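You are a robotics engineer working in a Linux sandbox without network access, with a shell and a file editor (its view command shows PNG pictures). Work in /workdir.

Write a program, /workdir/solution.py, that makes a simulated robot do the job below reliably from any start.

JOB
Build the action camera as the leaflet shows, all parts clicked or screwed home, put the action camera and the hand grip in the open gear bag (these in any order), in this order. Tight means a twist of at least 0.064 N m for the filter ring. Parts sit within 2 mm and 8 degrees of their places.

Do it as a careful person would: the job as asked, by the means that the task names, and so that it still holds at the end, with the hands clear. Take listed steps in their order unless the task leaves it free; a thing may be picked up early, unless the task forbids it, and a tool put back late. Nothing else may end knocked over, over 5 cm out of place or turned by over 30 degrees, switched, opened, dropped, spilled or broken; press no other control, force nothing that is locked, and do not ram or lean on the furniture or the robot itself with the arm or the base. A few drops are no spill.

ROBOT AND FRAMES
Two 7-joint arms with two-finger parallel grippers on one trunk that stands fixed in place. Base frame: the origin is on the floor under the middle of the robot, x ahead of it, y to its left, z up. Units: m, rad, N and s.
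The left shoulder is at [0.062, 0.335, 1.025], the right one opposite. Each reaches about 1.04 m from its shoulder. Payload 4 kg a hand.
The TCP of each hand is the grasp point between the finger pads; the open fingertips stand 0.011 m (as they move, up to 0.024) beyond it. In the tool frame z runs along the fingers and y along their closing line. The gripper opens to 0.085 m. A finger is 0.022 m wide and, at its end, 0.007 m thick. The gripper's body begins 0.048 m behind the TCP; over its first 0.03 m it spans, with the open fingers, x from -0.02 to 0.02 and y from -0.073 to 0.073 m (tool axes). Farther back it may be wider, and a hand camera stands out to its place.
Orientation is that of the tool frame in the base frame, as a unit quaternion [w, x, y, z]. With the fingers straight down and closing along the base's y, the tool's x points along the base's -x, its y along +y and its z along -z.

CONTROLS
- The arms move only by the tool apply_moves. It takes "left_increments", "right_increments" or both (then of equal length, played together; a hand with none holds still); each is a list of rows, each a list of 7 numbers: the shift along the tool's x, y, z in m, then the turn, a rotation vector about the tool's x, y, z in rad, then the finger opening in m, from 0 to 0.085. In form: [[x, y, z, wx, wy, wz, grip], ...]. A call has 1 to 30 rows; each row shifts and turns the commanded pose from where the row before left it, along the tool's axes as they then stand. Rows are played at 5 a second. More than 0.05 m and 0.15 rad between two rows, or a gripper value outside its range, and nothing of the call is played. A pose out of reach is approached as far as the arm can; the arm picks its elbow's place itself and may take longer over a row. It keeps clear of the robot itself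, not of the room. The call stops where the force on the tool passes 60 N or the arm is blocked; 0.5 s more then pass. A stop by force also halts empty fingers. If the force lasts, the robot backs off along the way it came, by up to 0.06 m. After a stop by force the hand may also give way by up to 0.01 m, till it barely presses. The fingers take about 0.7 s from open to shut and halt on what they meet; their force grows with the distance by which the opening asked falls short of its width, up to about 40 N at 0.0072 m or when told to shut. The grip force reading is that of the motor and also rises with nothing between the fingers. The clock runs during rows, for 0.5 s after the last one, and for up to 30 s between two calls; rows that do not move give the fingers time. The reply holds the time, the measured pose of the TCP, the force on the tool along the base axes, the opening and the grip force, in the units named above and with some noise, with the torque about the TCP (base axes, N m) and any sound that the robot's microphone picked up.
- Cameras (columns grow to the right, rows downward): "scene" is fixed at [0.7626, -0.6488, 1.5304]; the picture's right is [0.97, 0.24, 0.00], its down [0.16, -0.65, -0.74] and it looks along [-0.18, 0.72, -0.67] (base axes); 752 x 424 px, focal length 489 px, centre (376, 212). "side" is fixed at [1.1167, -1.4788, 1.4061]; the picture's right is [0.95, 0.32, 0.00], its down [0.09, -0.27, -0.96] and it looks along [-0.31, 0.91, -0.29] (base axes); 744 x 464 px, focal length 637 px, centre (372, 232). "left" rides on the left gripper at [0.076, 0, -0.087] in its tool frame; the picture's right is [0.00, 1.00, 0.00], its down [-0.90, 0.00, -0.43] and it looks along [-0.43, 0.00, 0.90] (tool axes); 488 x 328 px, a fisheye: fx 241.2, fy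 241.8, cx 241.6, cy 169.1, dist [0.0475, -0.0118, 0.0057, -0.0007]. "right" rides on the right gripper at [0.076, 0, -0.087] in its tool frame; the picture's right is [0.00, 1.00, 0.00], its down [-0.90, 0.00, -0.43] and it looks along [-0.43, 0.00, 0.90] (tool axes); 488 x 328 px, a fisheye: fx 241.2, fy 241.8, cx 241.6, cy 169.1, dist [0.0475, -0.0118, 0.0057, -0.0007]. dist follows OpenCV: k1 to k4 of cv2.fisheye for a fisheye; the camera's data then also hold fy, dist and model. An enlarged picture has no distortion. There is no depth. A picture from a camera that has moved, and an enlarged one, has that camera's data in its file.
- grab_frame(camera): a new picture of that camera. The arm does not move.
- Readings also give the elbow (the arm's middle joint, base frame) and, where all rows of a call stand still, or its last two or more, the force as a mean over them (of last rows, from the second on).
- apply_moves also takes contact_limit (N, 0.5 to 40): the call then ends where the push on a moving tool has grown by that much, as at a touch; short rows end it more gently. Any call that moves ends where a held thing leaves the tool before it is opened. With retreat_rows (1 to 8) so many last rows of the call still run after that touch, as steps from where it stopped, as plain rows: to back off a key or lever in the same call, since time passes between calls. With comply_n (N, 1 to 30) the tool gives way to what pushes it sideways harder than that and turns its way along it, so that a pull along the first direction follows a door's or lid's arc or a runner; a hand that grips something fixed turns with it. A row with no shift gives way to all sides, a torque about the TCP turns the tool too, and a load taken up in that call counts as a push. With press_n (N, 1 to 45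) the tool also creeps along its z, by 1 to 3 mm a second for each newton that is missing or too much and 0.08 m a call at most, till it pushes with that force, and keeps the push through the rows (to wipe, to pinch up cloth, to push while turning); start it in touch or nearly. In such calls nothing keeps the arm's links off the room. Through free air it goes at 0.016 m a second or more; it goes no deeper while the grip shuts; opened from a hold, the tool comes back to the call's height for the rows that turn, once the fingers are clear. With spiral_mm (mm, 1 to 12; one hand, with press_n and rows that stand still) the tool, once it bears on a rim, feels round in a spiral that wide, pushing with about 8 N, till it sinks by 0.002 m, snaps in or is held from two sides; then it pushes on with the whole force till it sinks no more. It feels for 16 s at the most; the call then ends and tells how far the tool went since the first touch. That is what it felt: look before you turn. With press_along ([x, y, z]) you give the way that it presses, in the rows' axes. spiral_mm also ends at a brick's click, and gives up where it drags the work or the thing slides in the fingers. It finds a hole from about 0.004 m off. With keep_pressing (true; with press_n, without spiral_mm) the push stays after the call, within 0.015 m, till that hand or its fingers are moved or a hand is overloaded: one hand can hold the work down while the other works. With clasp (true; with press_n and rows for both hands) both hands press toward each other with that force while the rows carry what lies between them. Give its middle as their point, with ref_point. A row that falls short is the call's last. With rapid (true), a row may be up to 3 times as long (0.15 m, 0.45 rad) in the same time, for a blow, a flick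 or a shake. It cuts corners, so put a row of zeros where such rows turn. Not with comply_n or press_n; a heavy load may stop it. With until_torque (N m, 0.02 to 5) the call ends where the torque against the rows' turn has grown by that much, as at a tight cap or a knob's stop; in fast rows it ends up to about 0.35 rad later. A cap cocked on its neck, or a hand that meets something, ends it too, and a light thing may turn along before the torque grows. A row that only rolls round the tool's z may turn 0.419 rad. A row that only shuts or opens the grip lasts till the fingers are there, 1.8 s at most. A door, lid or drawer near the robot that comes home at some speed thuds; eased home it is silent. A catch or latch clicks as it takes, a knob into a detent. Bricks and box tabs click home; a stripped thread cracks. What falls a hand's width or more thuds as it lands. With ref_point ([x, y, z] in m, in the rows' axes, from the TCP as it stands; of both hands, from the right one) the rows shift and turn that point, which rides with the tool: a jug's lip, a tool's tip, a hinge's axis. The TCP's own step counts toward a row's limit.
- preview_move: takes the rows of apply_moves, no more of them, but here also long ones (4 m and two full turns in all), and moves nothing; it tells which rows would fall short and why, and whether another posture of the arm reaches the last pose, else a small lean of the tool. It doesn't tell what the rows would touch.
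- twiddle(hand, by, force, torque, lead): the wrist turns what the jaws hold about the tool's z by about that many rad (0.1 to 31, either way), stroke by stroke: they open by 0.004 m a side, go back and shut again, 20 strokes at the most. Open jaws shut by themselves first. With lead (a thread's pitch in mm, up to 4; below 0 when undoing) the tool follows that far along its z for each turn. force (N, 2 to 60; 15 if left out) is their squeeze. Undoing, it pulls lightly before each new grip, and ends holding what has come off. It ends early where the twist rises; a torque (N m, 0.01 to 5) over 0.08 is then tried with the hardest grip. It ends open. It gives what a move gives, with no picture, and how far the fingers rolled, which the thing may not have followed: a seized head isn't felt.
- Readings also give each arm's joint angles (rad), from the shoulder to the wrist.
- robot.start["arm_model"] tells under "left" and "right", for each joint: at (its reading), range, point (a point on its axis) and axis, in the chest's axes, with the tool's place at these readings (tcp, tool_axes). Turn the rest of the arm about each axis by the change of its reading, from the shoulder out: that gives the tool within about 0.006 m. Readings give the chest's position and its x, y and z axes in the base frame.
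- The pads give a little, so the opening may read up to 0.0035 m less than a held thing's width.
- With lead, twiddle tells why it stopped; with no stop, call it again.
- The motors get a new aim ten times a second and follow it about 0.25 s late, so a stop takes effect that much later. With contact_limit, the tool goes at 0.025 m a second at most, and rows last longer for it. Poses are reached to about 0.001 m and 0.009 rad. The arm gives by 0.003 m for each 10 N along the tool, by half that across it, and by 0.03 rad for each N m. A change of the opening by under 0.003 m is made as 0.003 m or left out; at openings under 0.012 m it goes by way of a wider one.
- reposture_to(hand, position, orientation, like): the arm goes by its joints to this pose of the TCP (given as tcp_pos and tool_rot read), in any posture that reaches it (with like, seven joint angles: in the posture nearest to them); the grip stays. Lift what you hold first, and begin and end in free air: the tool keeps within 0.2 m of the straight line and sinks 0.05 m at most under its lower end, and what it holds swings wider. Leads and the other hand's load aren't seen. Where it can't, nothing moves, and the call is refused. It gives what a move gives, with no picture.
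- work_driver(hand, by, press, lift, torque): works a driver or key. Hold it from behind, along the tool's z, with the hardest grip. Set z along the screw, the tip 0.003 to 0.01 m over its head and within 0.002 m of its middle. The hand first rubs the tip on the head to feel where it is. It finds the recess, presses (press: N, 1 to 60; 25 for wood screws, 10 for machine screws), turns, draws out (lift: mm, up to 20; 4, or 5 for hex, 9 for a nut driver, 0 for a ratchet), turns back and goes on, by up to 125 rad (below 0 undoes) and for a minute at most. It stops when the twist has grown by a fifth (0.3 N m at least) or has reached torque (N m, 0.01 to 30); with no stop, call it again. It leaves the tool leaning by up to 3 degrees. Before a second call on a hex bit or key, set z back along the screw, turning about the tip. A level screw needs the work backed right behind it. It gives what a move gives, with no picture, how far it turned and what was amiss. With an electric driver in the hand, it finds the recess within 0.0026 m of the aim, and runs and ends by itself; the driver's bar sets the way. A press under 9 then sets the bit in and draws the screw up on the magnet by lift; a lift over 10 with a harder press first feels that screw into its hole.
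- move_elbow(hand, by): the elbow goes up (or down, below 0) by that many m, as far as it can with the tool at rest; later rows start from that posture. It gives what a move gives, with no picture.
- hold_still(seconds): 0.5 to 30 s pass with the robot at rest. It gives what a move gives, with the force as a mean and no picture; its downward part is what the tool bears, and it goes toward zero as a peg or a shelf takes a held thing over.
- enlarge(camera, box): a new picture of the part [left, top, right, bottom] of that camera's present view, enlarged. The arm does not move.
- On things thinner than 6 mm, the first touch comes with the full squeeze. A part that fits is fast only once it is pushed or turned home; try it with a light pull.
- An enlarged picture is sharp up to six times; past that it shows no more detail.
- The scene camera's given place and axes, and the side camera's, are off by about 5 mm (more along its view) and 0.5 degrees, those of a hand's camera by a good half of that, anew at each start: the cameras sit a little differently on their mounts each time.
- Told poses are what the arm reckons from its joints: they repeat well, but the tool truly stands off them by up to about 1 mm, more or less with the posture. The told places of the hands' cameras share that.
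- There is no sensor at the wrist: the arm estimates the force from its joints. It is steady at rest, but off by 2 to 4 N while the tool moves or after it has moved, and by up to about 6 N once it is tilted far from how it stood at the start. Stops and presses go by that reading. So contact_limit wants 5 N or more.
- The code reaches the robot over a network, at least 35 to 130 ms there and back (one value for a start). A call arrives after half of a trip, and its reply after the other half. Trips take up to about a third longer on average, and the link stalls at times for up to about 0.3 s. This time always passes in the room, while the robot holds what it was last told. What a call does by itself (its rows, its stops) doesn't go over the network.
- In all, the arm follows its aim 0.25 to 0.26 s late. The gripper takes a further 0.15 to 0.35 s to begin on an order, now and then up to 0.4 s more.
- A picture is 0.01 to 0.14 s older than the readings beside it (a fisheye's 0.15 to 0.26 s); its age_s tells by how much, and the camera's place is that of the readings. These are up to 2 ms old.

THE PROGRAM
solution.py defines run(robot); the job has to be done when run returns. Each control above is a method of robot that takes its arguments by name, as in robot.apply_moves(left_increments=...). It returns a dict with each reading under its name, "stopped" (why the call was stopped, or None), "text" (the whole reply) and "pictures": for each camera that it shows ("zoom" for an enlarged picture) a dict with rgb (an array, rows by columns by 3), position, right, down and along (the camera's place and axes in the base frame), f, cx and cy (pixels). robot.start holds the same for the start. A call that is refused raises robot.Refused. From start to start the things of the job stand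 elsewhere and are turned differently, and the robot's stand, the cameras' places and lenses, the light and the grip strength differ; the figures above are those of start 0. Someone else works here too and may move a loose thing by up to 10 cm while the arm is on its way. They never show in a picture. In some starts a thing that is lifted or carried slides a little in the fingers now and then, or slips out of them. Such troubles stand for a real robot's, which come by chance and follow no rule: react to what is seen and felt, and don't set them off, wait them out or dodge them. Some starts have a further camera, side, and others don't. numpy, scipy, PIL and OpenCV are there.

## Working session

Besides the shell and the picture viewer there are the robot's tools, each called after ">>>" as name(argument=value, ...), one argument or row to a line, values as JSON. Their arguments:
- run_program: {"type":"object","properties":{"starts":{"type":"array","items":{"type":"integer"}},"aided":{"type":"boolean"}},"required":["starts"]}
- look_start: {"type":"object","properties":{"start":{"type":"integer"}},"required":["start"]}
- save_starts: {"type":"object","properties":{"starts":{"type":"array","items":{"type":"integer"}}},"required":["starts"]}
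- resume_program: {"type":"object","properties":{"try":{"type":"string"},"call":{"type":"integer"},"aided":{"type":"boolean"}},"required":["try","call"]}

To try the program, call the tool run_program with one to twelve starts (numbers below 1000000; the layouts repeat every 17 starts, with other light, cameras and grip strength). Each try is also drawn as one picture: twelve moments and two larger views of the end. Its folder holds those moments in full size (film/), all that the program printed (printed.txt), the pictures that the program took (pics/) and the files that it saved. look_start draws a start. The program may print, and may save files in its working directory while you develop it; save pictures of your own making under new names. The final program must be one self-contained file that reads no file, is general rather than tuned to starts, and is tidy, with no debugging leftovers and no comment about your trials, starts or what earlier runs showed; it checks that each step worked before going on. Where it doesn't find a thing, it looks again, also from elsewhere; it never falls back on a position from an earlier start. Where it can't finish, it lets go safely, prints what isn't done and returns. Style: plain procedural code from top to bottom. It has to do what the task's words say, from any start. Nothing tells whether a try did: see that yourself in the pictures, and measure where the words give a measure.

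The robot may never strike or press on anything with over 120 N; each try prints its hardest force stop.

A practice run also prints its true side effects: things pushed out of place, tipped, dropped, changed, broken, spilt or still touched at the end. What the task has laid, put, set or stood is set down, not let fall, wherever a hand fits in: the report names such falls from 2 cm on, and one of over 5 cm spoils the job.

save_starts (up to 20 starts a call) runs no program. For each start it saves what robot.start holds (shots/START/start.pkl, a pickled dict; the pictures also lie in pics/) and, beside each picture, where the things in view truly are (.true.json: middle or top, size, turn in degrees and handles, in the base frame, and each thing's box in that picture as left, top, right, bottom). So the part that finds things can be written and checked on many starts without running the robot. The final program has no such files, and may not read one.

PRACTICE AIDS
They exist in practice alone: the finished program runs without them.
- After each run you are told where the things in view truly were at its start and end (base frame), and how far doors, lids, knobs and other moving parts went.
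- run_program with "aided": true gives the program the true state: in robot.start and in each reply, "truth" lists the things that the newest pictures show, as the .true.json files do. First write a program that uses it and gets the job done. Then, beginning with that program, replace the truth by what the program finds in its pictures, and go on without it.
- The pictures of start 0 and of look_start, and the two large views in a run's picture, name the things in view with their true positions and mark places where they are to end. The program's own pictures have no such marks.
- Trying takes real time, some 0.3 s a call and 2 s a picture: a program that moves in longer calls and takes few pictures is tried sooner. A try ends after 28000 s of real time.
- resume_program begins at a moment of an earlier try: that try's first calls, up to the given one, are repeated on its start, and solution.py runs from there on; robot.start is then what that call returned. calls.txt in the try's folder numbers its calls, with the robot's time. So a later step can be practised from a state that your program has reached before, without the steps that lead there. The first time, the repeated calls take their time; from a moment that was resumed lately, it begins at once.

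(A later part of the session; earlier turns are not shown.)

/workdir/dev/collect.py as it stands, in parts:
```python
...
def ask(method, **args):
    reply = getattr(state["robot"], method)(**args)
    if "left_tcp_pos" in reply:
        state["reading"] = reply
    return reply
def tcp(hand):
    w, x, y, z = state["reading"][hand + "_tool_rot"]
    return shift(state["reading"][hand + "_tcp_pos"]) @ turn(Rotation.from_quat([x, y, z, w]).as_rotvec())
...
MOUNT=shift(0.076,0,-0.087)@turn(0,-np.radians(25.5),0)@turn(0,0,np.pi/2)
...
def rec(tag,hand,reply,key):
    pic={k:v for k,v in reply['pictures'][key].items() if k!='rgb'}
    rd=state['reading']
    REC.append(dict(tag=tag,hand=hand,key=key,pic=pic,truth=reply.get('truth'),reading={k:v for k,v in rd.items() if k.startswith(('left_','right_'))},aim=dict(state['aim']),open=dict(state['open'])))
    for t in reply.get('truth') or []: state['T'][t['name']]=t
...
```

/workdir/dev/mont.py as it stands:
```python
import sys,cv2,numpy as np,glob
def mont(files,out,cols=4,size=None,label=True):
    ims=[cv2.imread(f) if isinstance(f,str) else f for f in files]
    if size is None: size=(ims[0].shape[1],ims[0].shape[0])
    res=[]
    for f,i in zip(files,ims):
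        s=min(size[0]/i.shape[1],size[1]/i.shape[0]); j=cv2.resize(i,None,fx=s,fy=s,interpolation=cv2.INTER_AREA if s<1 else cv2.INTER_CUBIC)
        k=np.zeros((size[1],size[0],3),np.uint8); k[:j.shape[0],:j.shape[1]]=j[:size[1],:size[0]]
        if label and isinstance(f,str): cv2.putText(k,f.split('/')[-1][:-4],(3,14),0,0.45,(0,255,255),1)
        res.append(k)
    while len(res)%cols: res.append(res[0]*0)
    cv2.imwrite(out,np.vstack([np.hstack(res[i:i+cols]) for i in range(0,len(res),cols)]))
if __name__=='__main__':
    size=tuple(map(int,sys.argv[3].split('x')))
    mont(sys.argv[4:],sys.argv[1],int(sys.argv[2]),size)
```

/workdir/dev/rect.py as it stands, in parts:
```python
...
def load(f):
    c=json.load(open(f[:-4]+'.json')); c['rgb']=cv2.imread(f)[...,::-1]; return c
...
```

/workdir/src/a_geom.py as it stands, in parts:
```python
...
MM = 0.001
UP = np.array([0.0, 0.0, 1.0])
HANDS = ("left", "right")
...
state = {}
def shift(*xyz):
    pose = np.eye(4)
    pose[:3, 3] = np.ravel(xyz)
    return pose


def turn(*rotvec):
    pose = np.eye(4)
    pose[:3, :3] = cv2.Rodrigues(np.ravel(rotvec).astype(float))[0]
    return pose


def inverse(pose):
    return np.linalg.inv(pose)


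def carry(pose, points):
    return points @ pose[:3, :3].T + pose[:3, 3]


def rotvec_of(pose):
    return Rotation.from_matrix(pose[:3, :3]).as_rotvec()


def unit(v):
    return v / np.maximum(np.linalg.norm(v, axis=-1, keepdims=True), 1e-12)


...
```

>>> run_program(
  starts=[18,19,20,21,22,23,24,25],
  aided=true,
)

```text
start 18: the program ran to its end; ended at 156 s after 118 calls; force stops 0; side effects: none; picture: runs/013_start18/film.png
truly, at the start (base frame, m): action camera middle [0.52, -0.122, 0.756], turned -7.0 degrees; memory card middle [0.506, 0.053, 0.761], turned -45.0 degrees; camera battery middle [0.387, 0.132, 0.747], turned -30.0 degrees; lens module middle [0.62, 0.025, 0.764], turned -106.0 degrees; front cover middle [0.663, -0.13, 0.76], turned 106.0 degrees; filter ring middle [0.59, -0.166, 0.754], turned -45.0 degrees; lens cap middle [0.655, -0.231, 0.754], turned -45.0 degrees; shutter cap middle [0.707, -0.18, 0.753], turned 34.0 degrees; open gear bag middle [0.619, 0.315, 0.794]; hand grip middle [0.498, 0.207, 0.789], turned -66.0 degrees; small work board middle [0.566, -0.071, 0.749], turned -45.0 degrees
truly, at the end (base frame, m): action camera middle [0.52, -0.122, 0.756], turned -7.0 degrees; memory card middle [0.506, 0.053, 0.761], turned -45.0 degrees; camera battery middle [0.387, 0.132, 0.747], turned -30.0 degrees; lens module middle [0.62, 0.025, 0.764], turned -106.0 degrees; front cover middle [0.663, -0.13, 0.76], turned 106.0 degrees; filter ring middle [0.59, -0.166, 0.754], turned -45.0 degrees; lens cap middle [0.655, -0.231, 0.754], turned -45.0 degrees; shutter cap middle [0.707, -0.18, 0.753], turned 34.0 degrees; open gear bag middle [0.619, 0.315, 0.794]; hand grip middle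 [0.498, 0.207, 0.789], turned -66.0 degrees; cabin door lever middle [0.573, 0.66, 1.021], turned to -0.0 degrees (shut 0.0, open 40.0)
truly, parts that move: cabin door lever turns from 0 (shut) to 40 (open) degrees: -0 at the start, -0 to -0 on the way, -0 at the end
47 pictures 156.0

start 19: the program ran to its end; ended at 157 s after 118 calls; force stops 0; side effects: none; picture: runs/013_start19/film.png
truly, at the start (base frame, m): action camera middle [0.362, -0.054, 0.756], turned -18.0 degrees; memory card middle [0.445, 0.08, 0.761], turned -90.0 degrees; camera battery middle [0.392, 0.087, 0.761], turned 6.0 degrees; lens module middle [0.476, 0.023, 0.767], turned 171.0 degrees; front cover middle [0.417, -0.207, 0.76], turned 95.0 degrees; filter ring middle [0.34, -0.175, 0.754], turned 20.0 degrees; lens cap middle [0.413, -0.132, 0.754], turned 87.0 degrees; shutter cap middle [0.431, -0.035, 0.753], turned 165.0 degrees; open gear bag middle [0.71, 0.185, 0.794]; hand grip middle [0.55, 0.129, 0.789], turned 17.0 degrees; small work board middle [0.4, -0.05, 0.749], turned -90.0 degrees; camera leaflet middle [0.724, -0.146, 0.873], turned -88.0 degrees
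truly, at the end (base frame, m): action camera middle [0.362, -0.054, 0.756], turned -18.0 degrees; memory card middle [0.445, 0.08, 0.761], turned -90.0 degrees; camera battery middle [0.392, 0.087, 0.761], turned 6.0 degrees; lens module middle [0.476, 0.023, 0.767], turned 171.0 degrees; front cover middle [0.417, -0.207, 0.76], turned 95.0 degrees; filter ring middle [0.34, -0.175, 0.754], turned 20.0 degrees; lens cap middle [0.413, -0.132, 0.754], turned 87.0 degrees; shutter cap middle [0.431, -0.035, 0.753], turned 165.0 degrees; open gear bag middle [0.71, 0.185, 0.794]; hand grip middle [0.55, 0.129, 0.789], turned 17.0 degrees
truly, parts that move: cabin door lever turns from 0 (shut) to 40 (open) degrees: -0 at the start, -0 to -0 on the way, -0 at the end
47 pictures 157.0

start 20: the program ran to its end; ended at 172 s after 119 calls; force stops 0; side effects: none; picture: runs/013_start20/film.png
truly, at the start (base frame, m): action camera middle [0.651, -0.074, 0.756], turned -71.0 degrees; memory card middle [0.58, 0.053, 0.761], turned -46.0 degrees; camera battery middle [0.465, 0.065, 0.761], turned 126.0 degrees; lens module middle [0.584, -0.001, 0.767], turned 13.0 degrees; front cover middle [0.732, -0.127, 0.76], turned 19.0 degrees; filter ring middle [0.663, -0.167, 0.754], turned -46.0 degrees; lens cap middle [0.727, -0.233, 0.754], turned -46.0 degrees; shutter cap middle [0.568, -0.093, 0.753], turned 102.0 degrees; open gear bag middle [0.69, 0.315, 0.794]; hand grip middle [0.423, 0.126, 0.789], turned 1.0 degrees
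truly, at the end (base frame, m): action camera middle [0.651, -0.074, 0.756], turned -71.0 degrees; memory card middle [0.58, 0.053, 0.761], turned -46.0 degrees; camera battery middle [0.465, 0.065, 0.761], turned 126.0 degrees; lens module middle [0.584, -0.001, 0.767], turned 13.0 degrees; front cover middle [0.732, -0.127, 0.76], turned 19.0 degrees; filter ring middle [0.663, -0.167, 0.754], turned -46.0 degrees; lens cap middle [0.727, -0.233, 0.754], turned -46.0 degrees; shutter cap middle [0.568, -0.093, 0.753], turned 102.0 degrees; open gear bag middle [0.69, 0.315, 0.794]; hand grip middle [0.423, 0.126, 0.789], turned 1.0 degrees; cabin door lever middle [0.644, 0.66, 1.021], turned to -0.0 degrees (shut 0.0, open 40.0)
truly, parts that move: cabin door lever turns from 0 (shut) to 40 (open) degrees: -0 at the start, -0 to -0 on the way, -0 at the end
47 pictures 172.1

start 21: the program ran to its end; ended at 168 s after 119 calls; force stops 0; side effects: none; picture: runs/013_start21/film.png
truly, at the start (base frame, m): action camera middle [0.541, -0.101, 0.756], turned 25.0 degrees; memory card middle [0.541, 0.018, 0.761], turned -45.0 degrees; camera battery middle [0.605, 0.08, 0.752], turned 81.0 degrees; lens module middle [0.63, -0.029, 0.767], turned 55.0 degrees; front cover middle [0.714, -0.17, 0.76], turned -45.0 degrees; filter ring middle [0.626, -0.202, 0.754], turned -45.0 degrees; lens cap middle [0.699, -0.262, 0.754], turned -9.0 degrees; shutter cap middle [0.624, -0.091, 0.753], turned 178.0 degrees; open gear bag middle [0.654, 0.28, 0.794]; hand grip middle [0.393, -0.088, 0.789], turned -30.0 degrees; small work board middle [0.601, -0.106, 0.749], turned -45.0 degrees
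truly, at the end (base frame, m): action camera middle [0.541, -0.101, 0.756], turned 25.0 degrees; memory card middle [0.541, 0.018, 0.761], turned -45.0 degrees; camera battery middle [0.605, 0.08, 0.752], turned 81.0 degrees; lens module middle [0.63, -0.029, 0.767], turned 55.0 degrees; front cover middle [0.714, -0.17, 0.76], turned -45.0 degrees; filter ring middle [0.626, -0.202, 0.754], turned -45.0 degrees; lens cap middle [0.699, -0.262, 0.754], turned -9.0 degrees; shutter cap middle [0.624, -0.091, 0.753], turned 178.0 degrees; open gear bag middle [0.654, 0.28, 0.794]; hand grip middle [0.393, -0.088, 0.789], turned -30.0 degrees; cabin door lever middle [0.608, 0.624, 1.021], turned to -0.0 degrees (shut 0.0, open 40.0); cabin door middle [0.404, 0.828, 0.999], turned to 0.0 degrees (shut 0.0, open 100.0)
truly, parts that move: cabin door lever turns from 0 (shut) to 40 (open) degrees: -0 at the start, -0 to -0 on the way, -0 at the end; cabin door turns from 0 (shut) to 100 (open) degrees: 0 at the start, 0 to 0 on the way, 0 at the end
47 pictures 168.2

start 22: the program ran to its end; ended at 156 s after 118 calls; force stops 0; side effects: none; picture: runs/013_start22/film.png
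truly, at the start (base frame, m): action camera middle [0.443, -0.03, 0.756], turned 178.0 degrees; memory card middle [0.448, 0.079, 0.761], turned -88.0 degrees; camera battery middle [0.475, 0.127, 0.761], turned -155.0 degrees; lens module middle [0.299, 0.032, 0.764], turned -78.0 degrees; front cover middle [0.44, -0.126, 0.76], turned 154.0 degrees; filter ring middle [0.36, -0.139, 0.754], turned -88.0 degrees; lens cap middle [0.388, -0.228, 0.754], turned -111.0 degrees; shutter cap middle [0.349, -0.081, 0.753], turned 122.0 degrees; open gear bag middle [0.71, 0.185, 0.794]; hand grip middle [0.414, 0.19, 0.798], turned -123.0 degrees; camera leaflet middle [0.657, -0.135, 0.873], turned -95.0 degrees; small work board middle [0.407, -0.052, 0.749], turned -88.0 degrees
truly, at the end (base frame, m): action camera middle [0.443, -0.03, 0.756], turned 178.0 degrees; memory card middle [0.448, 0.079, 0.761], turned -88.0 degrees; camera battery middle [0.475, 0.127, 0.761], turned -155.0 degrees; lens module middle [0.299, 0.032, 0.764], turned -78.0 degrees; front cover middle [0.44, -0.126, 0.76], turned 154.0 degrees; filter ring middle [0.36, -0.139, 0.754], turned -88.0 degrees; lens cap middle [0.388, -0.228, 0.754], turned -111.0 degrees; shutter cap middle [0.349, -0.081, 0.753], turned 122.0 degrees; open gear bag middle [0.71, 0.185, 0.794]; hand grip middle [0.414, 0.19, 0.798], turned -123.0 degrees
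truly, parts that move: cabin door lever turns from 0 (shut) to 40 (open) degrees: -0 at the start, -0 to -0 on the way, -0 at the end
47 pictures 156.0

start 23: the program ran to its end; ended at 160 s after 118 calls; force stops 0; side effects: none; picture: runs/013_start23/film.png
truly, at the start (base frame, m): action camera middle [0.648, -0.139, 0.756], turned 45.0 degrees; memory card middle [0.612, 0.019, 0.761], turned -44.0 degrees; camera battery middle [0.46, 0.047, 0.758], turned 77.0 degrees; lens module middle [0.551, -0.096, 0.767], turned -76.0 degrees; front cover middle [0.788, -0.166, 0.76], turned -44.0 degrees; filter ring middle [0.7, -0.199, 0.754], turned -44.0 degrees; lens cap middle [0.766, -0.263, 0.754], turned -44.0 degrees; shutter cap middle [0.678, -0.068, 0.753], turned 135.0 degrees; open gear bag middle [0.725, 0.28, 0.794]; hand grip middle [0.537, 0.049, 0.798], turned 30.0 degrees
truly, at the end (base frame, m): action camera middle [0.648, -0.139, 0.756], turned 45.0 degrees; memory card middle [0.612, 0.019, 0.761], turned -44.0 degrees; camera battery middle [0.46, 0.047, 0.758], turned 77.0 degrees; lens module middle [0.551, -0.096, 0.767], turned -76.0 degrees; front cover middle [0.788, -0.166, 0.76], turned -44.0 degrees; filter ring middle [0.7, -0.199, 0.754], turned -44.0 degrees; lens cap middle [0.766, -0.263, 0.754], turned -44.0 degrees; shutter cap middle [0.678, -0.068, 0.753], turned 135.0 degrees; open gear bag middle [0.725, 0.28, 0.794]; hand grip middle [0.537, 0.049, 0.798], turned 30.0 degrees; cabin door lever middle [0.679, 0.624, 1.021], turned to -0.0 degrees (shut 0.0, open 40.0)
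truly, parts that move: cabin door lever turns from 0 (shut) to 40 (open) degrees: -0 at the start, -0 to -0 on the way, -0 at the end
47 pictures 160.3

start 24: the program ran to its end; ended at 167 s after 119 calls; force stops 0; side effects: none; picture: runs/013_start24/film.png
truly, at the start (base frame, m): action camera middle [0.359, 0.015, 0.756], turned 168.0 degrees; memory card middle [0.445, 0.08, 0.761], turned -90.0 degrees; camera battery middle [0.566, 0.174, 0.752], turned -45.0 degrees; lens module middle [0.493, -0.201, 0.767], turned -177.0 degrees; front cover middle [0.435, -0.175, 0.76], turned -90.0 degrees; filter ring middle [0.337, -0.131, 0.754], turned -7.0 degrees; lens cap middle [0.35, -0.227, 0.754], turned -90.0 degrees; shutter cap middle [0.415, -0.04, 0.753], turned -131.0 degrees; open gear bag middle [0.71, 0.185, 0.794]; hand grip middle [0.423, 0.259, 0.757], turned 1.0 degrees; small work board middle [0.4, -0.05, 0.749], turned -90.0 degrees
truly, at the end (base frame, m): action camera middle [0.359, 0.015, 0.756], turned 168.0 degrees; memory card middle [0.445, 0.08, 0.761], turned -90.0 degrees; camera battery middle [0.566, 0.174, 0.752], turned -45.0 degrees; lens module middle [0.493, -0.201, 0.767], turned -177.0 degrees; front cover middle [0.435, -0.175, 0.76], turned -90.0 degrees; filter ring middle [0.337, -0.131, 0.754], turned -7.0 degrees; lens cap middle [0.35, -0.227, 0.754], turned -90.0 degrees; shutter cap middle [0.415, -0.04, 0.753], turned -131.0 degrees; open gear bag middle [0.71, 0.185, 0.794]; hand grip middle [0.423, 0.259, 0.757], turned 1.0 degrees
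truly, parts that move: cabin door lever turns from 0 (shut) to 40 (open) degrees: -0 at the start, -0 to -0 on the way, -0 at the end
47 pictures 167.2

start 25: the program ran to its end; ended at 161 s after 118 calls; force stops 0; side effects: none; picture: runs/013_start25/film.png
truly, at the start (base frame, m): action camera middle [0.668, -0.1, 0.756], turned -72.0 degrees; memory card middle [0.612, 0.018, 0.761], turned -45.0 degrees; camera battery middle [0.489, 0.052, 0.761], turned -58.0 degrees; lens module middle [0.599, -0.186, 0.764], turned 52.0 degrees; front cover middle [0.785, -0.17, 0.76], turned -45.0 degrees; filter ring middle [0.706, -0.173, 0.754], turned 120.0 degrees; lens cap middle [0.762, -0.267, 0.754], turned -45.0 degrees; shutter cap middle [0.707, -0.239, 0.753], turned 13.0 degrees; open gear bag middle [0.725, 0.28, 0.794]; hand grip middle [0.474, -0.108, 0.789], turned -17.0 degrees
truly, at the end (base frame, m): action camera middle [0.668, -0.1, 0.756], turned -72.0 degrees; memory card middle [0.612, 0.018, 0.761], turned -45.0 degrees; camera battery middle [0.489, 0.052, 0.761], turned -58.0 degrees; lens module middle [0.599, -0.186, 0.764], turned 52.0 degrees; front cover middle [0.785, -0.17, 0.76], turned -45.0 degrees; filter ring middle [0.706, -0.173, 0.754], turned 120.0 degrees; lens cap middle [0.762, -0.267, 0.754], turned -45.0 degrees; shutter cap middle [0.707, -0.239, 0.753], turned 13.0 degrees; open gear bag middle [0.725, 0.28, 0.794]; hand grip middle [0.474, -0.108, 0.789], turned -17.0 degrees; cabin door lever middle [0.679, 0.624, 1.021], turned to -0.0 degrees (shut 0.0, open 40.0)
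truly, parts that move: cabin door lever turns from 0 (shut) to 40 (open) degrees: -0 at the start, -0 to -0 on the way, -0 at the end
47 pictures 161.0
```

```bash
cd /workdir; cat > dev/data.py <<'EOF'
import pickle,glob,cv2,numpy as np,sys,os
sys.path.insert(0,'/workdir/src')
def dataset(run):
    REC,T=pickle.load(open(run+'/rec.pkl','rb'))
    files=[f for f in sorted(glob.glob(run+'/pics/*.png'),key=lambda f:int(os.path.basename(f).split('_')[0])) if not os.path.basename(f).startswith('000_')]
    assert len(files)==len(REC)
    for r,f in zip(REC,files): r['file']=f; r['pic']['rgb']=cv2.imread(f)[...,::-1].copy()
    return REC,T
RUNS=sorted([os.path.dirname(f) for f in glob.glob('/workdir/runs/*/rec.pkl')])
EOF
python3 - <<'EOF'
import sys; sys.path.insert(0,'/workdir/dev')
from data import *; from mont import mont
fs=[]
for run in RUNS[1:3]:
    R,T=dataset(run); fs+=[r['file'] for r in R if r['tag'].startswith('face')]
R,T=dataset(RUNS[2]); fs+=[r['file'] for r in R if r['tag']=='pads']
mont(fs,'/tmp/m.png',4,(488,488))
from a_geom import *
exec(open('/workdir/dev/collect.py').read())
for h in HANDS:
  for r in [r for r in R if r['hand']==h][::4]:
    state['reading']=r['reading']; p=r['pic']; C=np.eye(4); C[:3,:3]=np.array([p['right'],p['down'],p['along']]).T; C[:3,3]=p['position']
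    D=inverse(tcp(h)@MOUNT)@C
    print(h,r['tag'],np.round((C[:3,3]-(tcp(h)@MOUNT)[:3,3])*1000,1),np.round(D[:3,3]*1000,1),np.degrees(rotvec_of(D)).round(2),r['reading'][h+'_gripper_width'],r['open'][h])
  print([(r['open'][h],r['reading'][h+'_gripper_width']) for r in R if r['tag']=='pads' and r['hand']==h])
EOF
```

```text
left wide0 [ 0.7 -1.3 -0.1] [ 0.7 -1.3 -0.1] [ 0.07  0.05 -0.03] 0.0851 0.085
left pads [ 0.6 -1.1 -0.1] [ 0.  -1.2 -0.2] [0.15 0.05 0.04] 0.0851 0.085
left orbit [ 0.1 -0.9 -0.2] [-0.9 -0.2  0.2] [ 0.05 -0.05 -0.12] 0.0851 0.085
left far memory card [ 0.6 -1.4 -0.6] [-0.8 -1.4 -0.3] [-0.02  0.01 -0.04] 0.0851 0.085
left far camera battery [ 0.8 -0.7 -0.5] [ 0.8 -0.8  0.1] [-0.04  0.15 -0.03] 0.0851 0.085
left far hand grip [ 0.5 -1.3 -0.4] [ 0.5 -1.3  0.1] [0.08 0.   0.02] 0.0851 0.085
[(0.085, 0.0851), (0.06, 0.0604), (0.035, 0.0352), (0.012, 0.0123)]
right wide0 [ 1.5 -1.1 -1.6] [ 1.7 -1.1  1.4] [0.03 0.08 0.05] 0.0851 0.085
right pads [ 1.4 -1.2 -1.5] [ 1.5 -1.5  0.9] [-0.    0.11  0.08] 0.0851 0.085
right orbit [ 1.3 -1.5 -1.6] [-0.7 -2.3  0.7] [0.02 0.09 0.09] 0.0851 0.085
right far action camera [ 1.  -0.8 -1.3] [ 1.6 -0.1  0.9] [ 0.    0.05 -0.01] 0.0851 0.085
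right far filter ring [ 1.2 -0.9 -1.4] [-0.1 -2.   0.1] [ 0.22  0.09 -0.11] 0.0851 0.085
right far shutter cap [ 1.5 -1.3 -1.4] [ 0.9 -1.9  1.2] [ 0.07  0.02 -0.  ] 0.0851 0.085
[(0.085, 0.0851), (0.06, 0.0604), (0.035, 0.0352), (0.012, 0.0123)]
```

View /tmp/m.png

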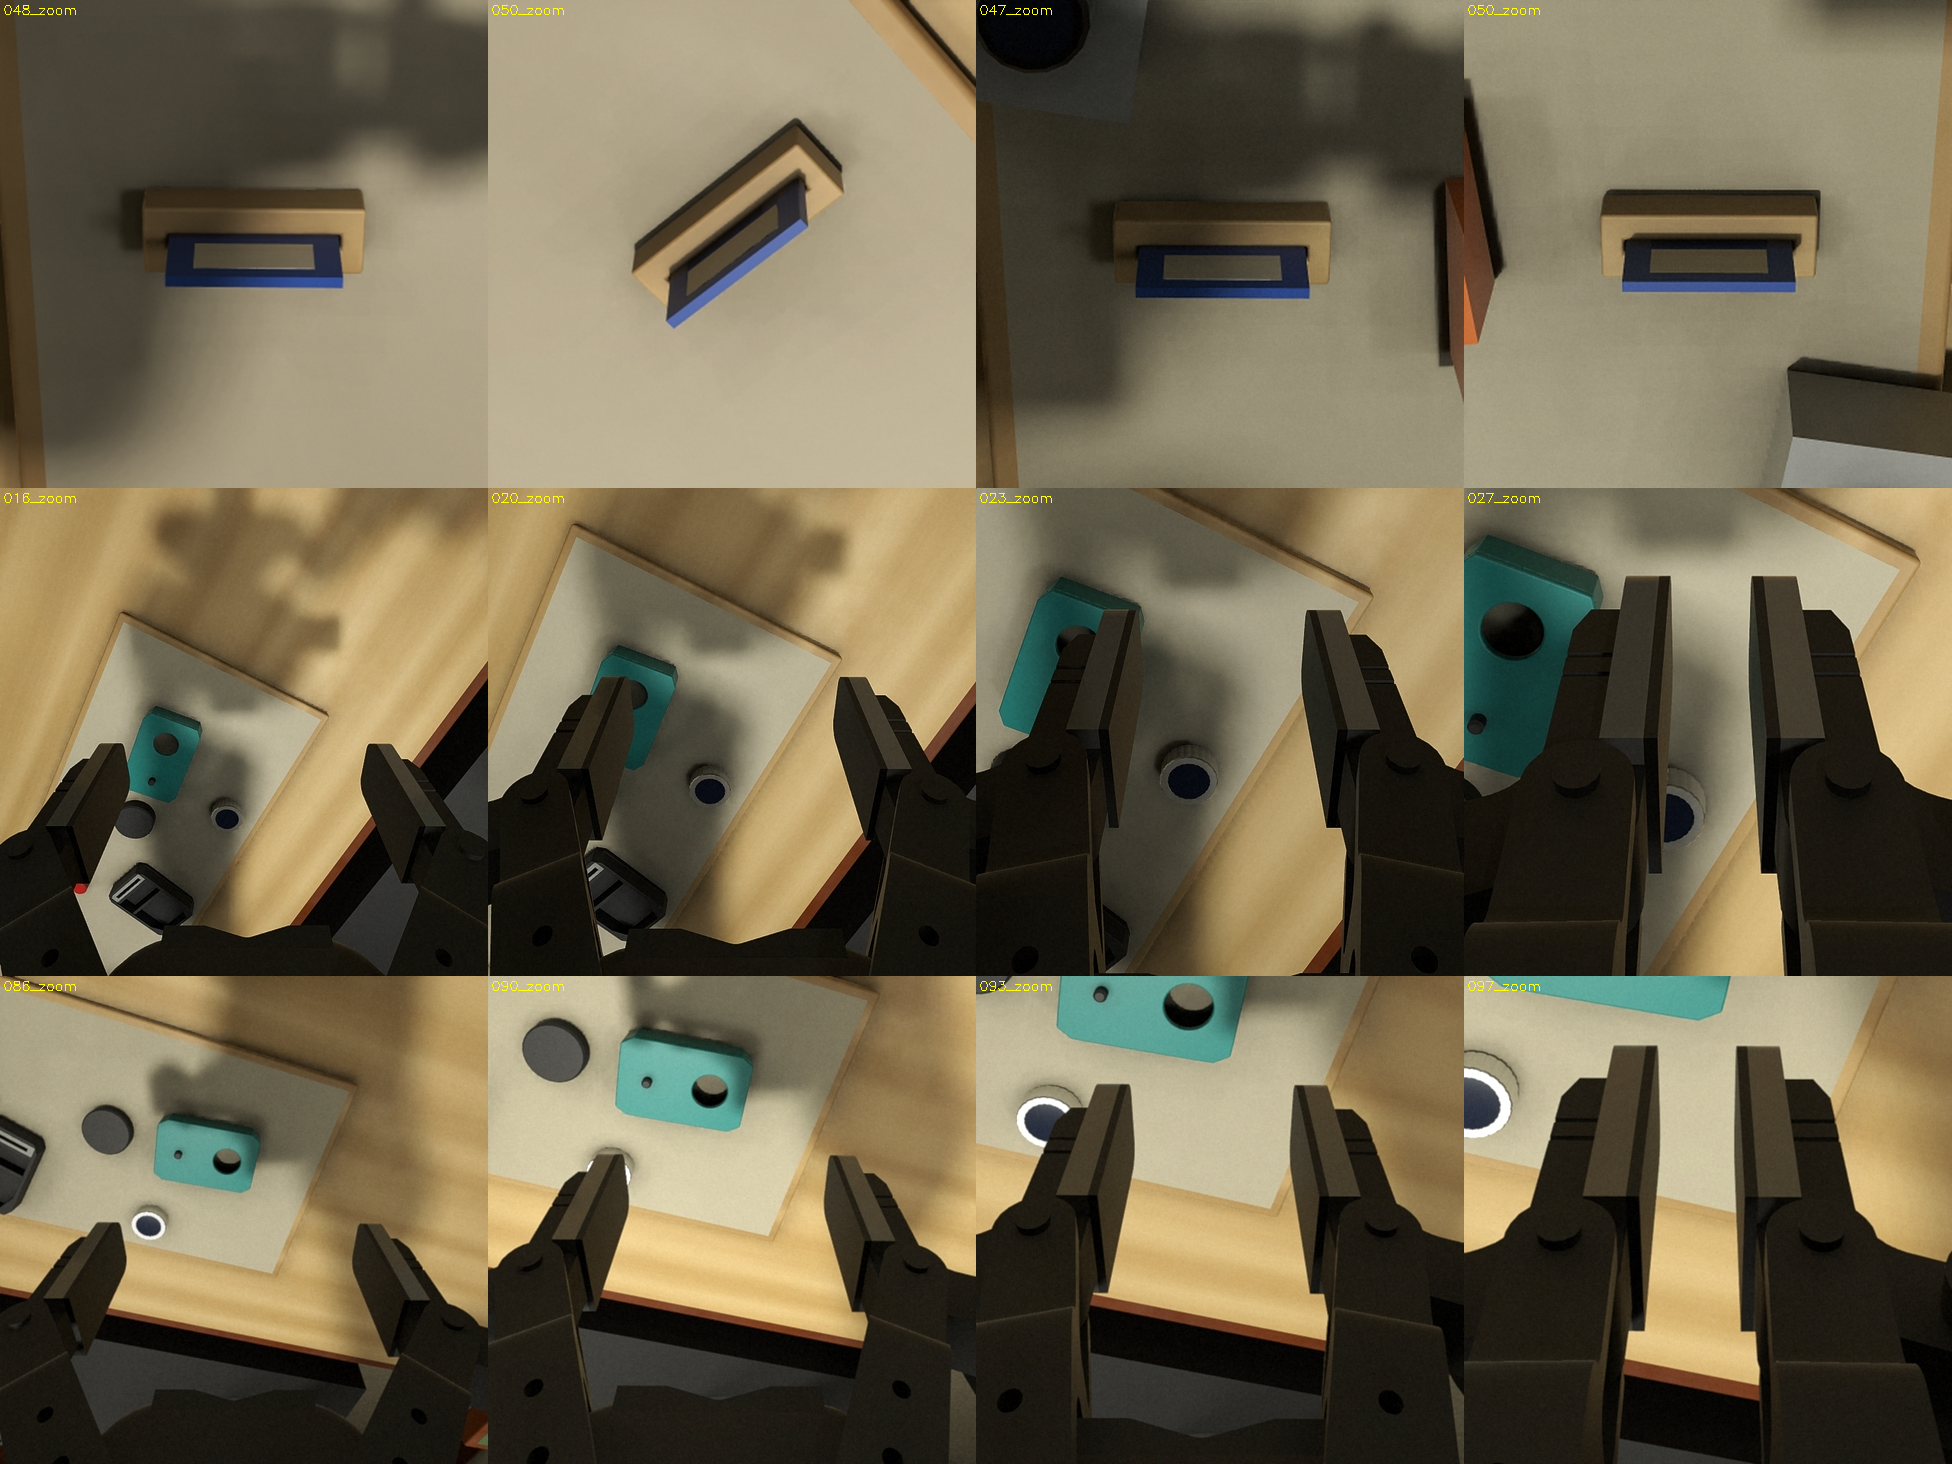

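```bash
cd /workdir; cat > src/b_shapes.py <<'EOF'


# ---------------------------------------------------------------- shapes
# A shape holds convex solids (rows of planes), edge samples (point, tangent, the normals of the two
# faces that meet there, 1 if seen only as an outline) and paint samples (point, normal, colour).

COLOURS = ("dark", "grey", "white", "blue", "navy", "orange", "teal", "red", "yellow", "pale", "any")


def oblong(length, width, cut=(0, 0), x=0.0):
    a, b = length / 2, width / 2
    half = [(a, cut[1] - b), (a, b - cut[1])] if not cut[0] else [
        (a - cut[0], -b), (a, cut[1] - b), (a, b - cut[1]), (a - cut[0], b)]
    return np.vstack([half, -np.array(half)]) + (x, 0)


def circle(diameter, x=0.0, count=24):
    angle = np.arange(count) * 2 * np.pi / count
    return np.c_[np.cos(angle), np.sin(angle)] * diameter / 2 / np.cos(np.pi / count) + (x, 0)


def edge_samples(a, b, normal_a, normal_b, spacing, outline_only=False):
    count = max(1, int(np.linalg.norm(b - a) / spacing))
    points = a + np.outer((np.arange(count) + 0.5) / count, b - a)
    return np.hstack([points * MM, np.tile([*unit(b - a), *normal_a, *normal_b, outline_only], (count, 1))])


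def paint_samples(corners, normal, colour, spacing):
    """Samples on a band just inside the border of a face."""
    middle, ends = corners.mean(0), np.roll(corners, -1, 0)
    points = [a + (b - a) * t for a, b in zip(corners, ends)
              for t in np.arange(0.5, np.linalg.norm(b - a) / spacing + 0.5) / np.ceil(np.linalg.norm(b - a) / spacing)]
    points = middle + 0.75 * (np.array(points) - middle)
    return np.hstack([points * MM, np.tile([*normal, COLOURS.index(colour)], (len(points), 1))])


def prism(outline, low, high, colour="any", spacing=2.0):
    """An upright prism; all sizes in mm."""
    foot, top = (np.c_[outline, np.full(len(outline), z)] for z in (low, high))
    sides = unit(np.cross(np.roll(foot, -1, 0) - foot, UP))
    is_round = len(outline) > 8
    edges, paint = [], [paint_samples(top, UP, colour, 3 * spacing), paint_samples(foot, -UP, colour, 3 * spacing)]
    for i, side in enumerate(sides):
        j = (i + 1) % len(sides)
        edges += [edge_samples(top[i], top[j], UP, side, spacing), edge_samples(foot[i], foot[j], -UP, side, spacing),
                  edge_samples(foot[j], top[j], side, sides[j], spacing, is_round)]
        paint.append(paint_samples(np.array([foot[i], foot[j], top[j], top[i]]), side, colour, 12 * spacing))
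    planes = np.vstack([np.c_[sides, (sides * foot).sum(1) * MM], [*UP, high * MM], [*-UP, -low * MM]])
    return {"solids": [planes], "edges": np.vstack(edges), "paint": np.vstack(paint)}


def mark(outline, z, colour=None, spacing=2.0):
    """An outline drawn on an upward face."""
    corners = np.c_[outline, np.full(len(outline), z)]
    edges = [edge_samples(a, b, UP, UP, spacing) for a, b in zip(corners, np.roll(corners, -1, 0))]
    paint = paint_samples(corners, UP, colour, 3 * spacing) if colour else np.zeros((0, 7))
    return {"solids": [], "edges": np.vstack(edges), "paint": paint}


def moved(pose, shape):
    spin, edges, paint = pose[:3, :3].T, shape["edges"].copy(), shape["paint"].copy()
    edges[:, :3], paint[:, :3] = carry(pose, edges[:, :3]), carry(pose, paint[:, :3])
    edges[:, 3:12] = (edges[:, 3:12].reshape(-1, 3) @ spin).reshape(-1, 9)
    paint[:, 3:6] = paint[:, 3:6] @ spin
    solids = [np.c_[s[:, :3] @ spin, s[:, 3] + s[:, :3] @ spin @ pose[:3, 3]] for s in shape["solids"]]
    return {"solids": solids, "edges": edges, "paint": paint}


def joined(*shapes):
    return {"solids": [solid for shape in shapes for solid in shape["solids"]],
            "edges": np.vstack([shape["edges"] for shape in shapes]),
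            "paint": np.vstack([shape["paint"] for shape in shapes])}


def hidden(points, eye, solids, margin=0.0):
    """Which points have a solid, grown by margin, between them and the eye."""
    result = np.zeros(len(points), bool)
    for planes in solids:
        outside = points @ planes[:, :3].T - planes[:, 3] - margin
        rate = (eye - points) @ planes[:, :3].T
        crossing = -outside / np.where(rate == 0, 1e-12, rate)
        enter = np.where(rate < 0, crossing, 0).max(1)
        leave = np.where(rate >= 0, crossing, 1).min(1)
        result |= leave > np.maximum(enter, 0)
    return result


def visible_edges(shape, eye):
    edges = shape["edges"]
    ray = unit(eye - edges[:, :3])
    a, b = (ray * edges[:, 6:9]).sum(1), (ray * edges[:, 9:12]).sum(1)
    # Beside a face seen almost edge-on, only its outer border can be told.
    crease = np.minimum(a, b) > 0.06
    outline = (a * b < 0) & (np.maximum(a, b) > 0)
    edges = edges[outline | (crease & (edges[:, 12] == 0))]
    return edges[~hidden(edges[:, :3], eye, shape["solids"], -0.15 * MM)]
EOF
cat > src/d_fit.py <<'EOF'


# ---------------------------------------------------------------- fitting shapes to pictures

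def camera_of(picture):
    return picture["tool"] @ state["mount"][picture["hand"]]


def pixels(picture, points):
    """Pixel places of points given in the camera's frame."""
    return points[..., :2] / np.maximum(points[..., 2:], 1e-3) * picture["f"] + picture["centre"]


def inside(picture, places, margin=0):
    size = picture["image"].shape[1::-1]
    return ((places > margin) & (places < np.subtract(size, 1 + margin))).all(-1)


def edge_offsets(picture, places, normals, blur):
    """Offset along each normal to the sharp edges near it, and the trust in that offset."""
    steps = np.arange(-int(2.5 * blur) - 7, int(2.5 * blur) + 8)
    lines = places[:, None] + steps[:, None] * normals[:, None]
    tangents = normals[:, None, ::-1] * (1, -1)
    profile = sum(cv2.remap(picture["image"], (lines + k * tangents).astype(np.float32), None, cv2.INTER_LINEAR,
                            borderMode=cv2.BORDER_REPLICATE) for k in (-3, -1.5, 0, 1.5, 3)) / 5
    slope = profile[:, 2:] - profile[:, :-2]
    steep = np.linalg.norm(slope, axis=2)
    here, before, after = steep[:, 4:-4], steep[:, 3:-5], steep[:, 5:-3]
    # A shadow's border is as steep a few pixels to both sides; a thing's edge isn't.
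    sharp = (here - np.minimum(steep[:, :-8], steep[:, 8:]) * 1.3) / (profile[:, 5:-5].mean(2) + 25)
    strength = np.where((here >= before) & (here > after), np.clip((sharp - 0.02) / 0.1, 0, 1), 0)
    place = steps[5:-5] + 0.5 * (before - after) / np.minimum(before + after - 2 * here, -1e-6)
    weight = strength * np.exp(-0.5 * (np.where(strength > 0, place, 0) / blur) ** 2)
    total = weight.sum(1)
    return (weight * place).sum(1) / (total + 1e-9), np.minimum(total, 1)


def edge_terms(shape, pose, picture, blur, others=()):
    """Normal equations for a small move of the shape in its own frame, and the trust in each edge."""
    camera = camera_of(picture)
    view = inverse(camera) @ pose
    edges = visible_edges(shape, inverse(view)[:3, 3])
    world = carry(pose, edges[:, :3])
    edges = edges[~hidden(world, camera[:3, 3], [*others, *picture["blinds"]], 0.5 * MM)]
    edges = edges[inside(picture, pixels(picture, carry(view, edges[:, :3])), 4)]
    if not len(edges):
        return np.zeros((6, 6)), np.zeros(6), np.zeros(0)
    points = carry(view, edges[:, :3])
    places = pixels(picture, points)
    along = pixels(picture, carry(view, edges[:, :3] + MM * edges[:, 3:6])) - places
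    normals = unit(along)[:, ::-1] * (1, -1)
    offsets, trust = edge_offsets(picture, places, normals, blur)
    scale = picture["f"] / points[:, 2:]
    push = np.c_[normals, -(normals * points[:, :2]).sum(1) / points[:, 2]] * scale @ view[:3, :3]
    slopes = np.c_[push, np.cross(edges[:, :3], push)]
    # Edges seen end-on crowd their samples together and count for less.
    weight = trust * np.linalg.norm(along, axis=1) / (scale[:, 0] * MM) / (4 * blur**2)
    return slopes.T * weight @ slopes, slopes.T * weight @ offsets, trust


def motion(step):
    return shift(step[:3]) @ turn(step[3:])


def adjoint(pose):
    """Takes a small move given in a frame at pose to the same move in the outer frame."""
    spin = pose[:3, :3]
    return np.block([[spin, np.cross(pose[:3, 3], spin.T).T], [np.zeros((3, 3)), spin]])
EOF
cat > dev/vis.py <<'EOF'
import sys; sys.path.insert(0,'/workdir/dev')
from data import *
from mont import mont
import glob as _g
for _f in sorted(_g.glob('/workdir/src/[a-f]_*.py')): exec(compile(open(_f).read(),_f,'exec'))
np.set_printoptions(precision=3,suppress=True,linewidth=200)
NOM=shift(0.076,0,-0.087)@turn(0,-np.radians(25.5),0)@turn(0,0,np.pi/2)
def cpose(p):
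    C=np.eye(4); C[:3,:3]=Rotation.from_matrix(np.array([p['right'],p['down'],p['along']]).T).as_matrix(); C[:3,3]=p['position']; return C
def load(run):
    R,T=dataset(run); st={}
    for h in HANDS:
        rs=[r for r in R if r['hand']==h]
        off=np.median([(cpose(r['pic'])@inverse(NOM))[:3,3]-r['reading'][h+'_tcp_pos'] for r in rs],0)
        for r in rs:
            p=r['pic']
            r.update(tool=shift(-off)@cpose(p)@inverse(NOM),f=p['f'],centre=np.array([p['cx']-.5,p['cy']-.5]),image=cv2.GaussianBlur(p['rgb'].astype(np.float32),(0,0),0.7),blinds=[],w=r['reading'][h+'_gripper_width'],rgb=p['rgb'])
    state['mount']={h:NOM.copy() for h in HANDS}
    return R,T
def true_pose(t):
    return shift(t['centre'])@turn(0,0,np.radians(t['yaw']))@shift(0,0,-t['size'][2]/2)
def overlay(pic,items,s=1,gamma=0.6,blur=1.0):
    im=np.ascontiguousarray((255*(pic['rgb']/255.)**gamma).astype('uint8')[...,::-1]); im=cv2.resize(im,None,fx=s,fy=s,interpolation=cv2.INTER_CUBIC)
    cam=camera_of(pic)
    for shape,pose in items:
        view=inverse(cam)@pose; e=visible_edges(shape,inverse(view)[:3,3])
        e=e[~hidden(carry(pose,e[:,:3]),cam[:3,3],pic['blinds'],0.0005)]
        u=pixels(pic,carry(view,e[:,:3])); k=inside(pic,u,0); e=e[k]; u=u[k]
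        if not len(u): continue
        n=unit(pixels(pic,carry(view,e[:,:3]+MM*e[:,3:6]))-u)[:,::-1]*(1,-1)
        o,t=edge_offsets(pic,u,n,blur)
        for q,tt in zip(u,t):
            cv2.circle(im,tuple(int(v) for v in np.round(((q+.5)*s-.5)*16)),20,(0,255,0) if tt>0.4 else (0,0,255),-1,cv2.LINE_AA,4)
    return im
def rectify(pic,pose,half=(45,30),s=10):
    xs=((np.arange(2*half[0]*s)+.5)/s-half[0])*MM; ys=-((np.arange(2*half[1]*s)+.5)/s-half[1])*MM
    X,Y=np.meshgrid(xs,ys); P=carry(inverse(camera_of(pic))@pose,np.dstack([X,Y,0*X]))
    return cv2.remap(pic['rgb'],pixels(pic,P).astype(np.float32),None,cv2.INTER_CUBIC)
def grid(im,half,s,gamma=0.5):
    im=np.ascontiguousarray((255*(np.clip(im,0,255)/255.)**gamma).astype('uint8')[...,::-1])
    for x in range(-half[0]//5*5,half[0],5):
        for y in range(-half[1]//5*5,half[1],5):
            cv2.circle(im,(int((x+half[0])*s),int((half[1]-y)*s)),2 if x%10==0 and y%10==0 else 1,(0,0,255) if x==0 or y==0 else (0,255,255),-1)
    return im
EOF
cat > dev/v1.py <<'EOF'
exec(open('/workdir/dev/vis.py').read())
import time
BODY=joined(prism(oblong(74,48,(6.5,4.3)),0,14,'dark'),mark(oblong(3,33,x=29),14),mark(oblong(2.7,42,x=4.35),14))
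def fit1(shape,pose,pics,blurs=(12,12,9,9,6,6,4,4,3,2,2,1.5,1.5,1,1)):
    for b in blurs:
        H=np.diag([1/0.01**2]*3+[1/0.1**2]*3); g=np.zeros(6); T=[]
        for p in pics:
            h,gg,t=edge_terms(shape,pose,p,b); H+=h; g+=gg; T.append(t.mean())
        pose=pose@motion(np.linalg.solve(H,g))
    return pose,np.array(T)
def coarse(shape,pose,p):
    best=None
    for dx in np.arange(-6,7,3):
        for dy in np.arange(-6,7,3):
            P=shift(dx*MM,dy*MM,0)@pose; t=edge_terms(shape,P,p,5)[2].mean()
            if best is None or t>best[0]: best=(t,P)
    return best[1]
def calib(shape,pose,pics,hand,own,blurs=(3,3,2,2,1.5,1.5,1,1,1)):
    # start from per-picture poses
    from scipy.optimize import least_squares
    pts=np.array([[-.03,-.02,.014],[.03,-.02,.014],[.03,.02,.014],[-.03,.02,.014]])
    obs=[pixels(p,carry(inverse(camera_of(p))@o,pts)) for p,o in zip(pics,own)]
    def res(x):
        M=NOM@motion(x[:6]); P=pose@motion(x[6:])
        return np.concatenate([(pixels(p,carry(inverse(p['tool']@M)@P,pts))-o).ravel() for p,o in zip(pics,obs)]+[x[:3]/0.004,x[3:6]/0.006,[(P[2,3]-pose[2,3])/0.0002]])
    r=least_squares(res,np.zeros(12),x_scale=[.001]*3+[.005]*3+[.001]*3+[.005]*3)
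    return r.x,r.fun
if __name__=='__main__':
  ims=[]
  for run in RUNS[1:4]:
    R,T=load(run)
    for h in HANDS:
        pics=[r for r in R if r['hand']==h and (r['tag']=='orbit' or 'action' in r['tag'])]
        P=true_pose(T['action camera']); own=[]
        t0=time.time()
        for p in pics:
            o,q=fit1(BODY,coarse(BODY,P,p),[p]); own.append(o); ims.append(overlay(p,[(BODY,o)]))
            print(h,((o[:3,3]-P[:3,3])*1000).round(1),np.degrees(rotvec_of(o@inverse(P))).round(1),q)
        x,f=calib(BODY,P,pics,h,own); print(x[:3]*1000,np.degrees(x[3:6]),x[6:9]*1000,np.degrees(x[9:]),'rms',f[:-7].std(),time.time()-t0)
  mont(ims[:8],'/tmp/m.png',4)
EOF
python3 dev/v1.py
```

```text
left [-3.8  0.4  4.3] [ 0.3 -0.1 -0. ] [0.873]
left [ -3.9   3.1 -11.4] [ 8.9 10.9  0.6] [0.468]
left [-0.4 -1.4 -1.7] [-4.3  8.   0.9] [0.616]
left [2.  1.2 2.4] [-3.8  1.3 -0.5] [0.754]
[0.403 6.898 0.968] [ 1.273 -0.416 -0.136] [-0.523 -0.069 -0.004] [-1.599  1.361 -0.282] rms 3.5272672596002606 0.45548200607299805
right [ -3.5   4.9 -12.9] [ 8.5 10.5  1.2] [0.473]
right [-2.9 -1.8 -3.6] [ 4.5  6.6 -1.3] [0.664]
right [ -4.2  -7.  -13.6] [-11.4  15.7  -1.3] [0.649]
right [-1.1  0.7 -0.8] [-0.6  5.9 -1. ] [0.543]
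right [-0.2 -3.4 -2.9] [-3.5  2.7 -0.9] [0.576]
right [-4.  -3.9 -5.5] [-1.5  8.2  0.1] [0.544]
[-2.15  -1.773 -5.069] [-0.749  0.118  0.473] [-1.436 -1.143 -0.014] [-1.84   4.775 -0.945] rms 3.609099175595923 0.5289819240570068
left [ 1.6  1.3 -0.6] [3.5 1.  0.2] [0.691]
left [-2.8  4.8 -8.3] [ 4.4 12.7  1.8] [0.494]
left [-5.   1.9 -6.7] [1.  7.  0.2] [0.691]
left [-1.4 -2.4 -3.2] [-3.1  2.1 -0.6] [0.77]
[ 2.877  3.414 -4.624] [ 0.997 -0.657 -0.352] [-0.68   0.241 -0.018] [-0.534  2.177 -0.117] rms 2.5393847964512135 0.33090949058532715
right [ 1.8  2.5 -5.1] [ 3.   0.1 -0.2] [0.602]
right [-3.4  1.9 -8.9] [ 1.6  6.7 -0.4] [0.714]
right [ -4.9  -6.2 -15. ] [-5.6 12.5 -2.4] [0.553]
right [ 0.4 -0.7 -6.1] [5.4 4.2 1. ] [0.482]
right [ -6.7   2.  -11.7] [ 2.6  8.5 -0.3] [0.688]
right [-1.9 -0.2 -2.5] [ 0.7  0.2 -0.5] [0.796]
[ 1.476 -3.048 -7.338] [-1.066  0.096  0.011] [-0.205  0.105  0.217] [-0.15   2.902 -0.178] rms 3.2292281513864136 0.49020838737487793
left [ 1.3  2.9 -5.8] [9.4 3.5 2.1] [0.525]
left [-0.1  2.8 -4.3] [ 5.1  0.3 -0.5] [0.785]
left [-6.1  3.5 -9.6] [10.5 14.5 -1.9] [0.566]
left [-1.9  0.1 -4.3] [ 5.2  2.7 -0.4] [0.538]
[ 0.985  4.932 -7.229] [ 0.947 -0.034 -0.034] [-2.073 -0.61  -0.027] [-1.444  5.505 -0.084] rms 2.4705644126664246 0.46016931533813477
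right [-1.2  5.9 -7.5] [7.9 1.2 0.5] [0.766]
right [ -9.9   4.2 -22. ] [ 2.3  8.5 -0. ] [0.635]
right [-5.  -1.6 -8.7] [0.  4.2 0.5] [0.543]
right [ 1.2  0.3 -4.4] [ 8.3 -0.   1. ] [0.471]
right [-2.9  0.4 -1.5] [ 1.7 -0.1  0.5] [0.83]
right [-4.  -1.7 -7. ] [ 6.8  5.4 -0.6] [0.557]
[-4.971 -3.044 -8.841] [-0.771  1.263  0.795] [-1.953 -0.895 -0.155] [-0.906  3.849 -0.147] rms 3.3141855243874097 0.7105386257171631
```

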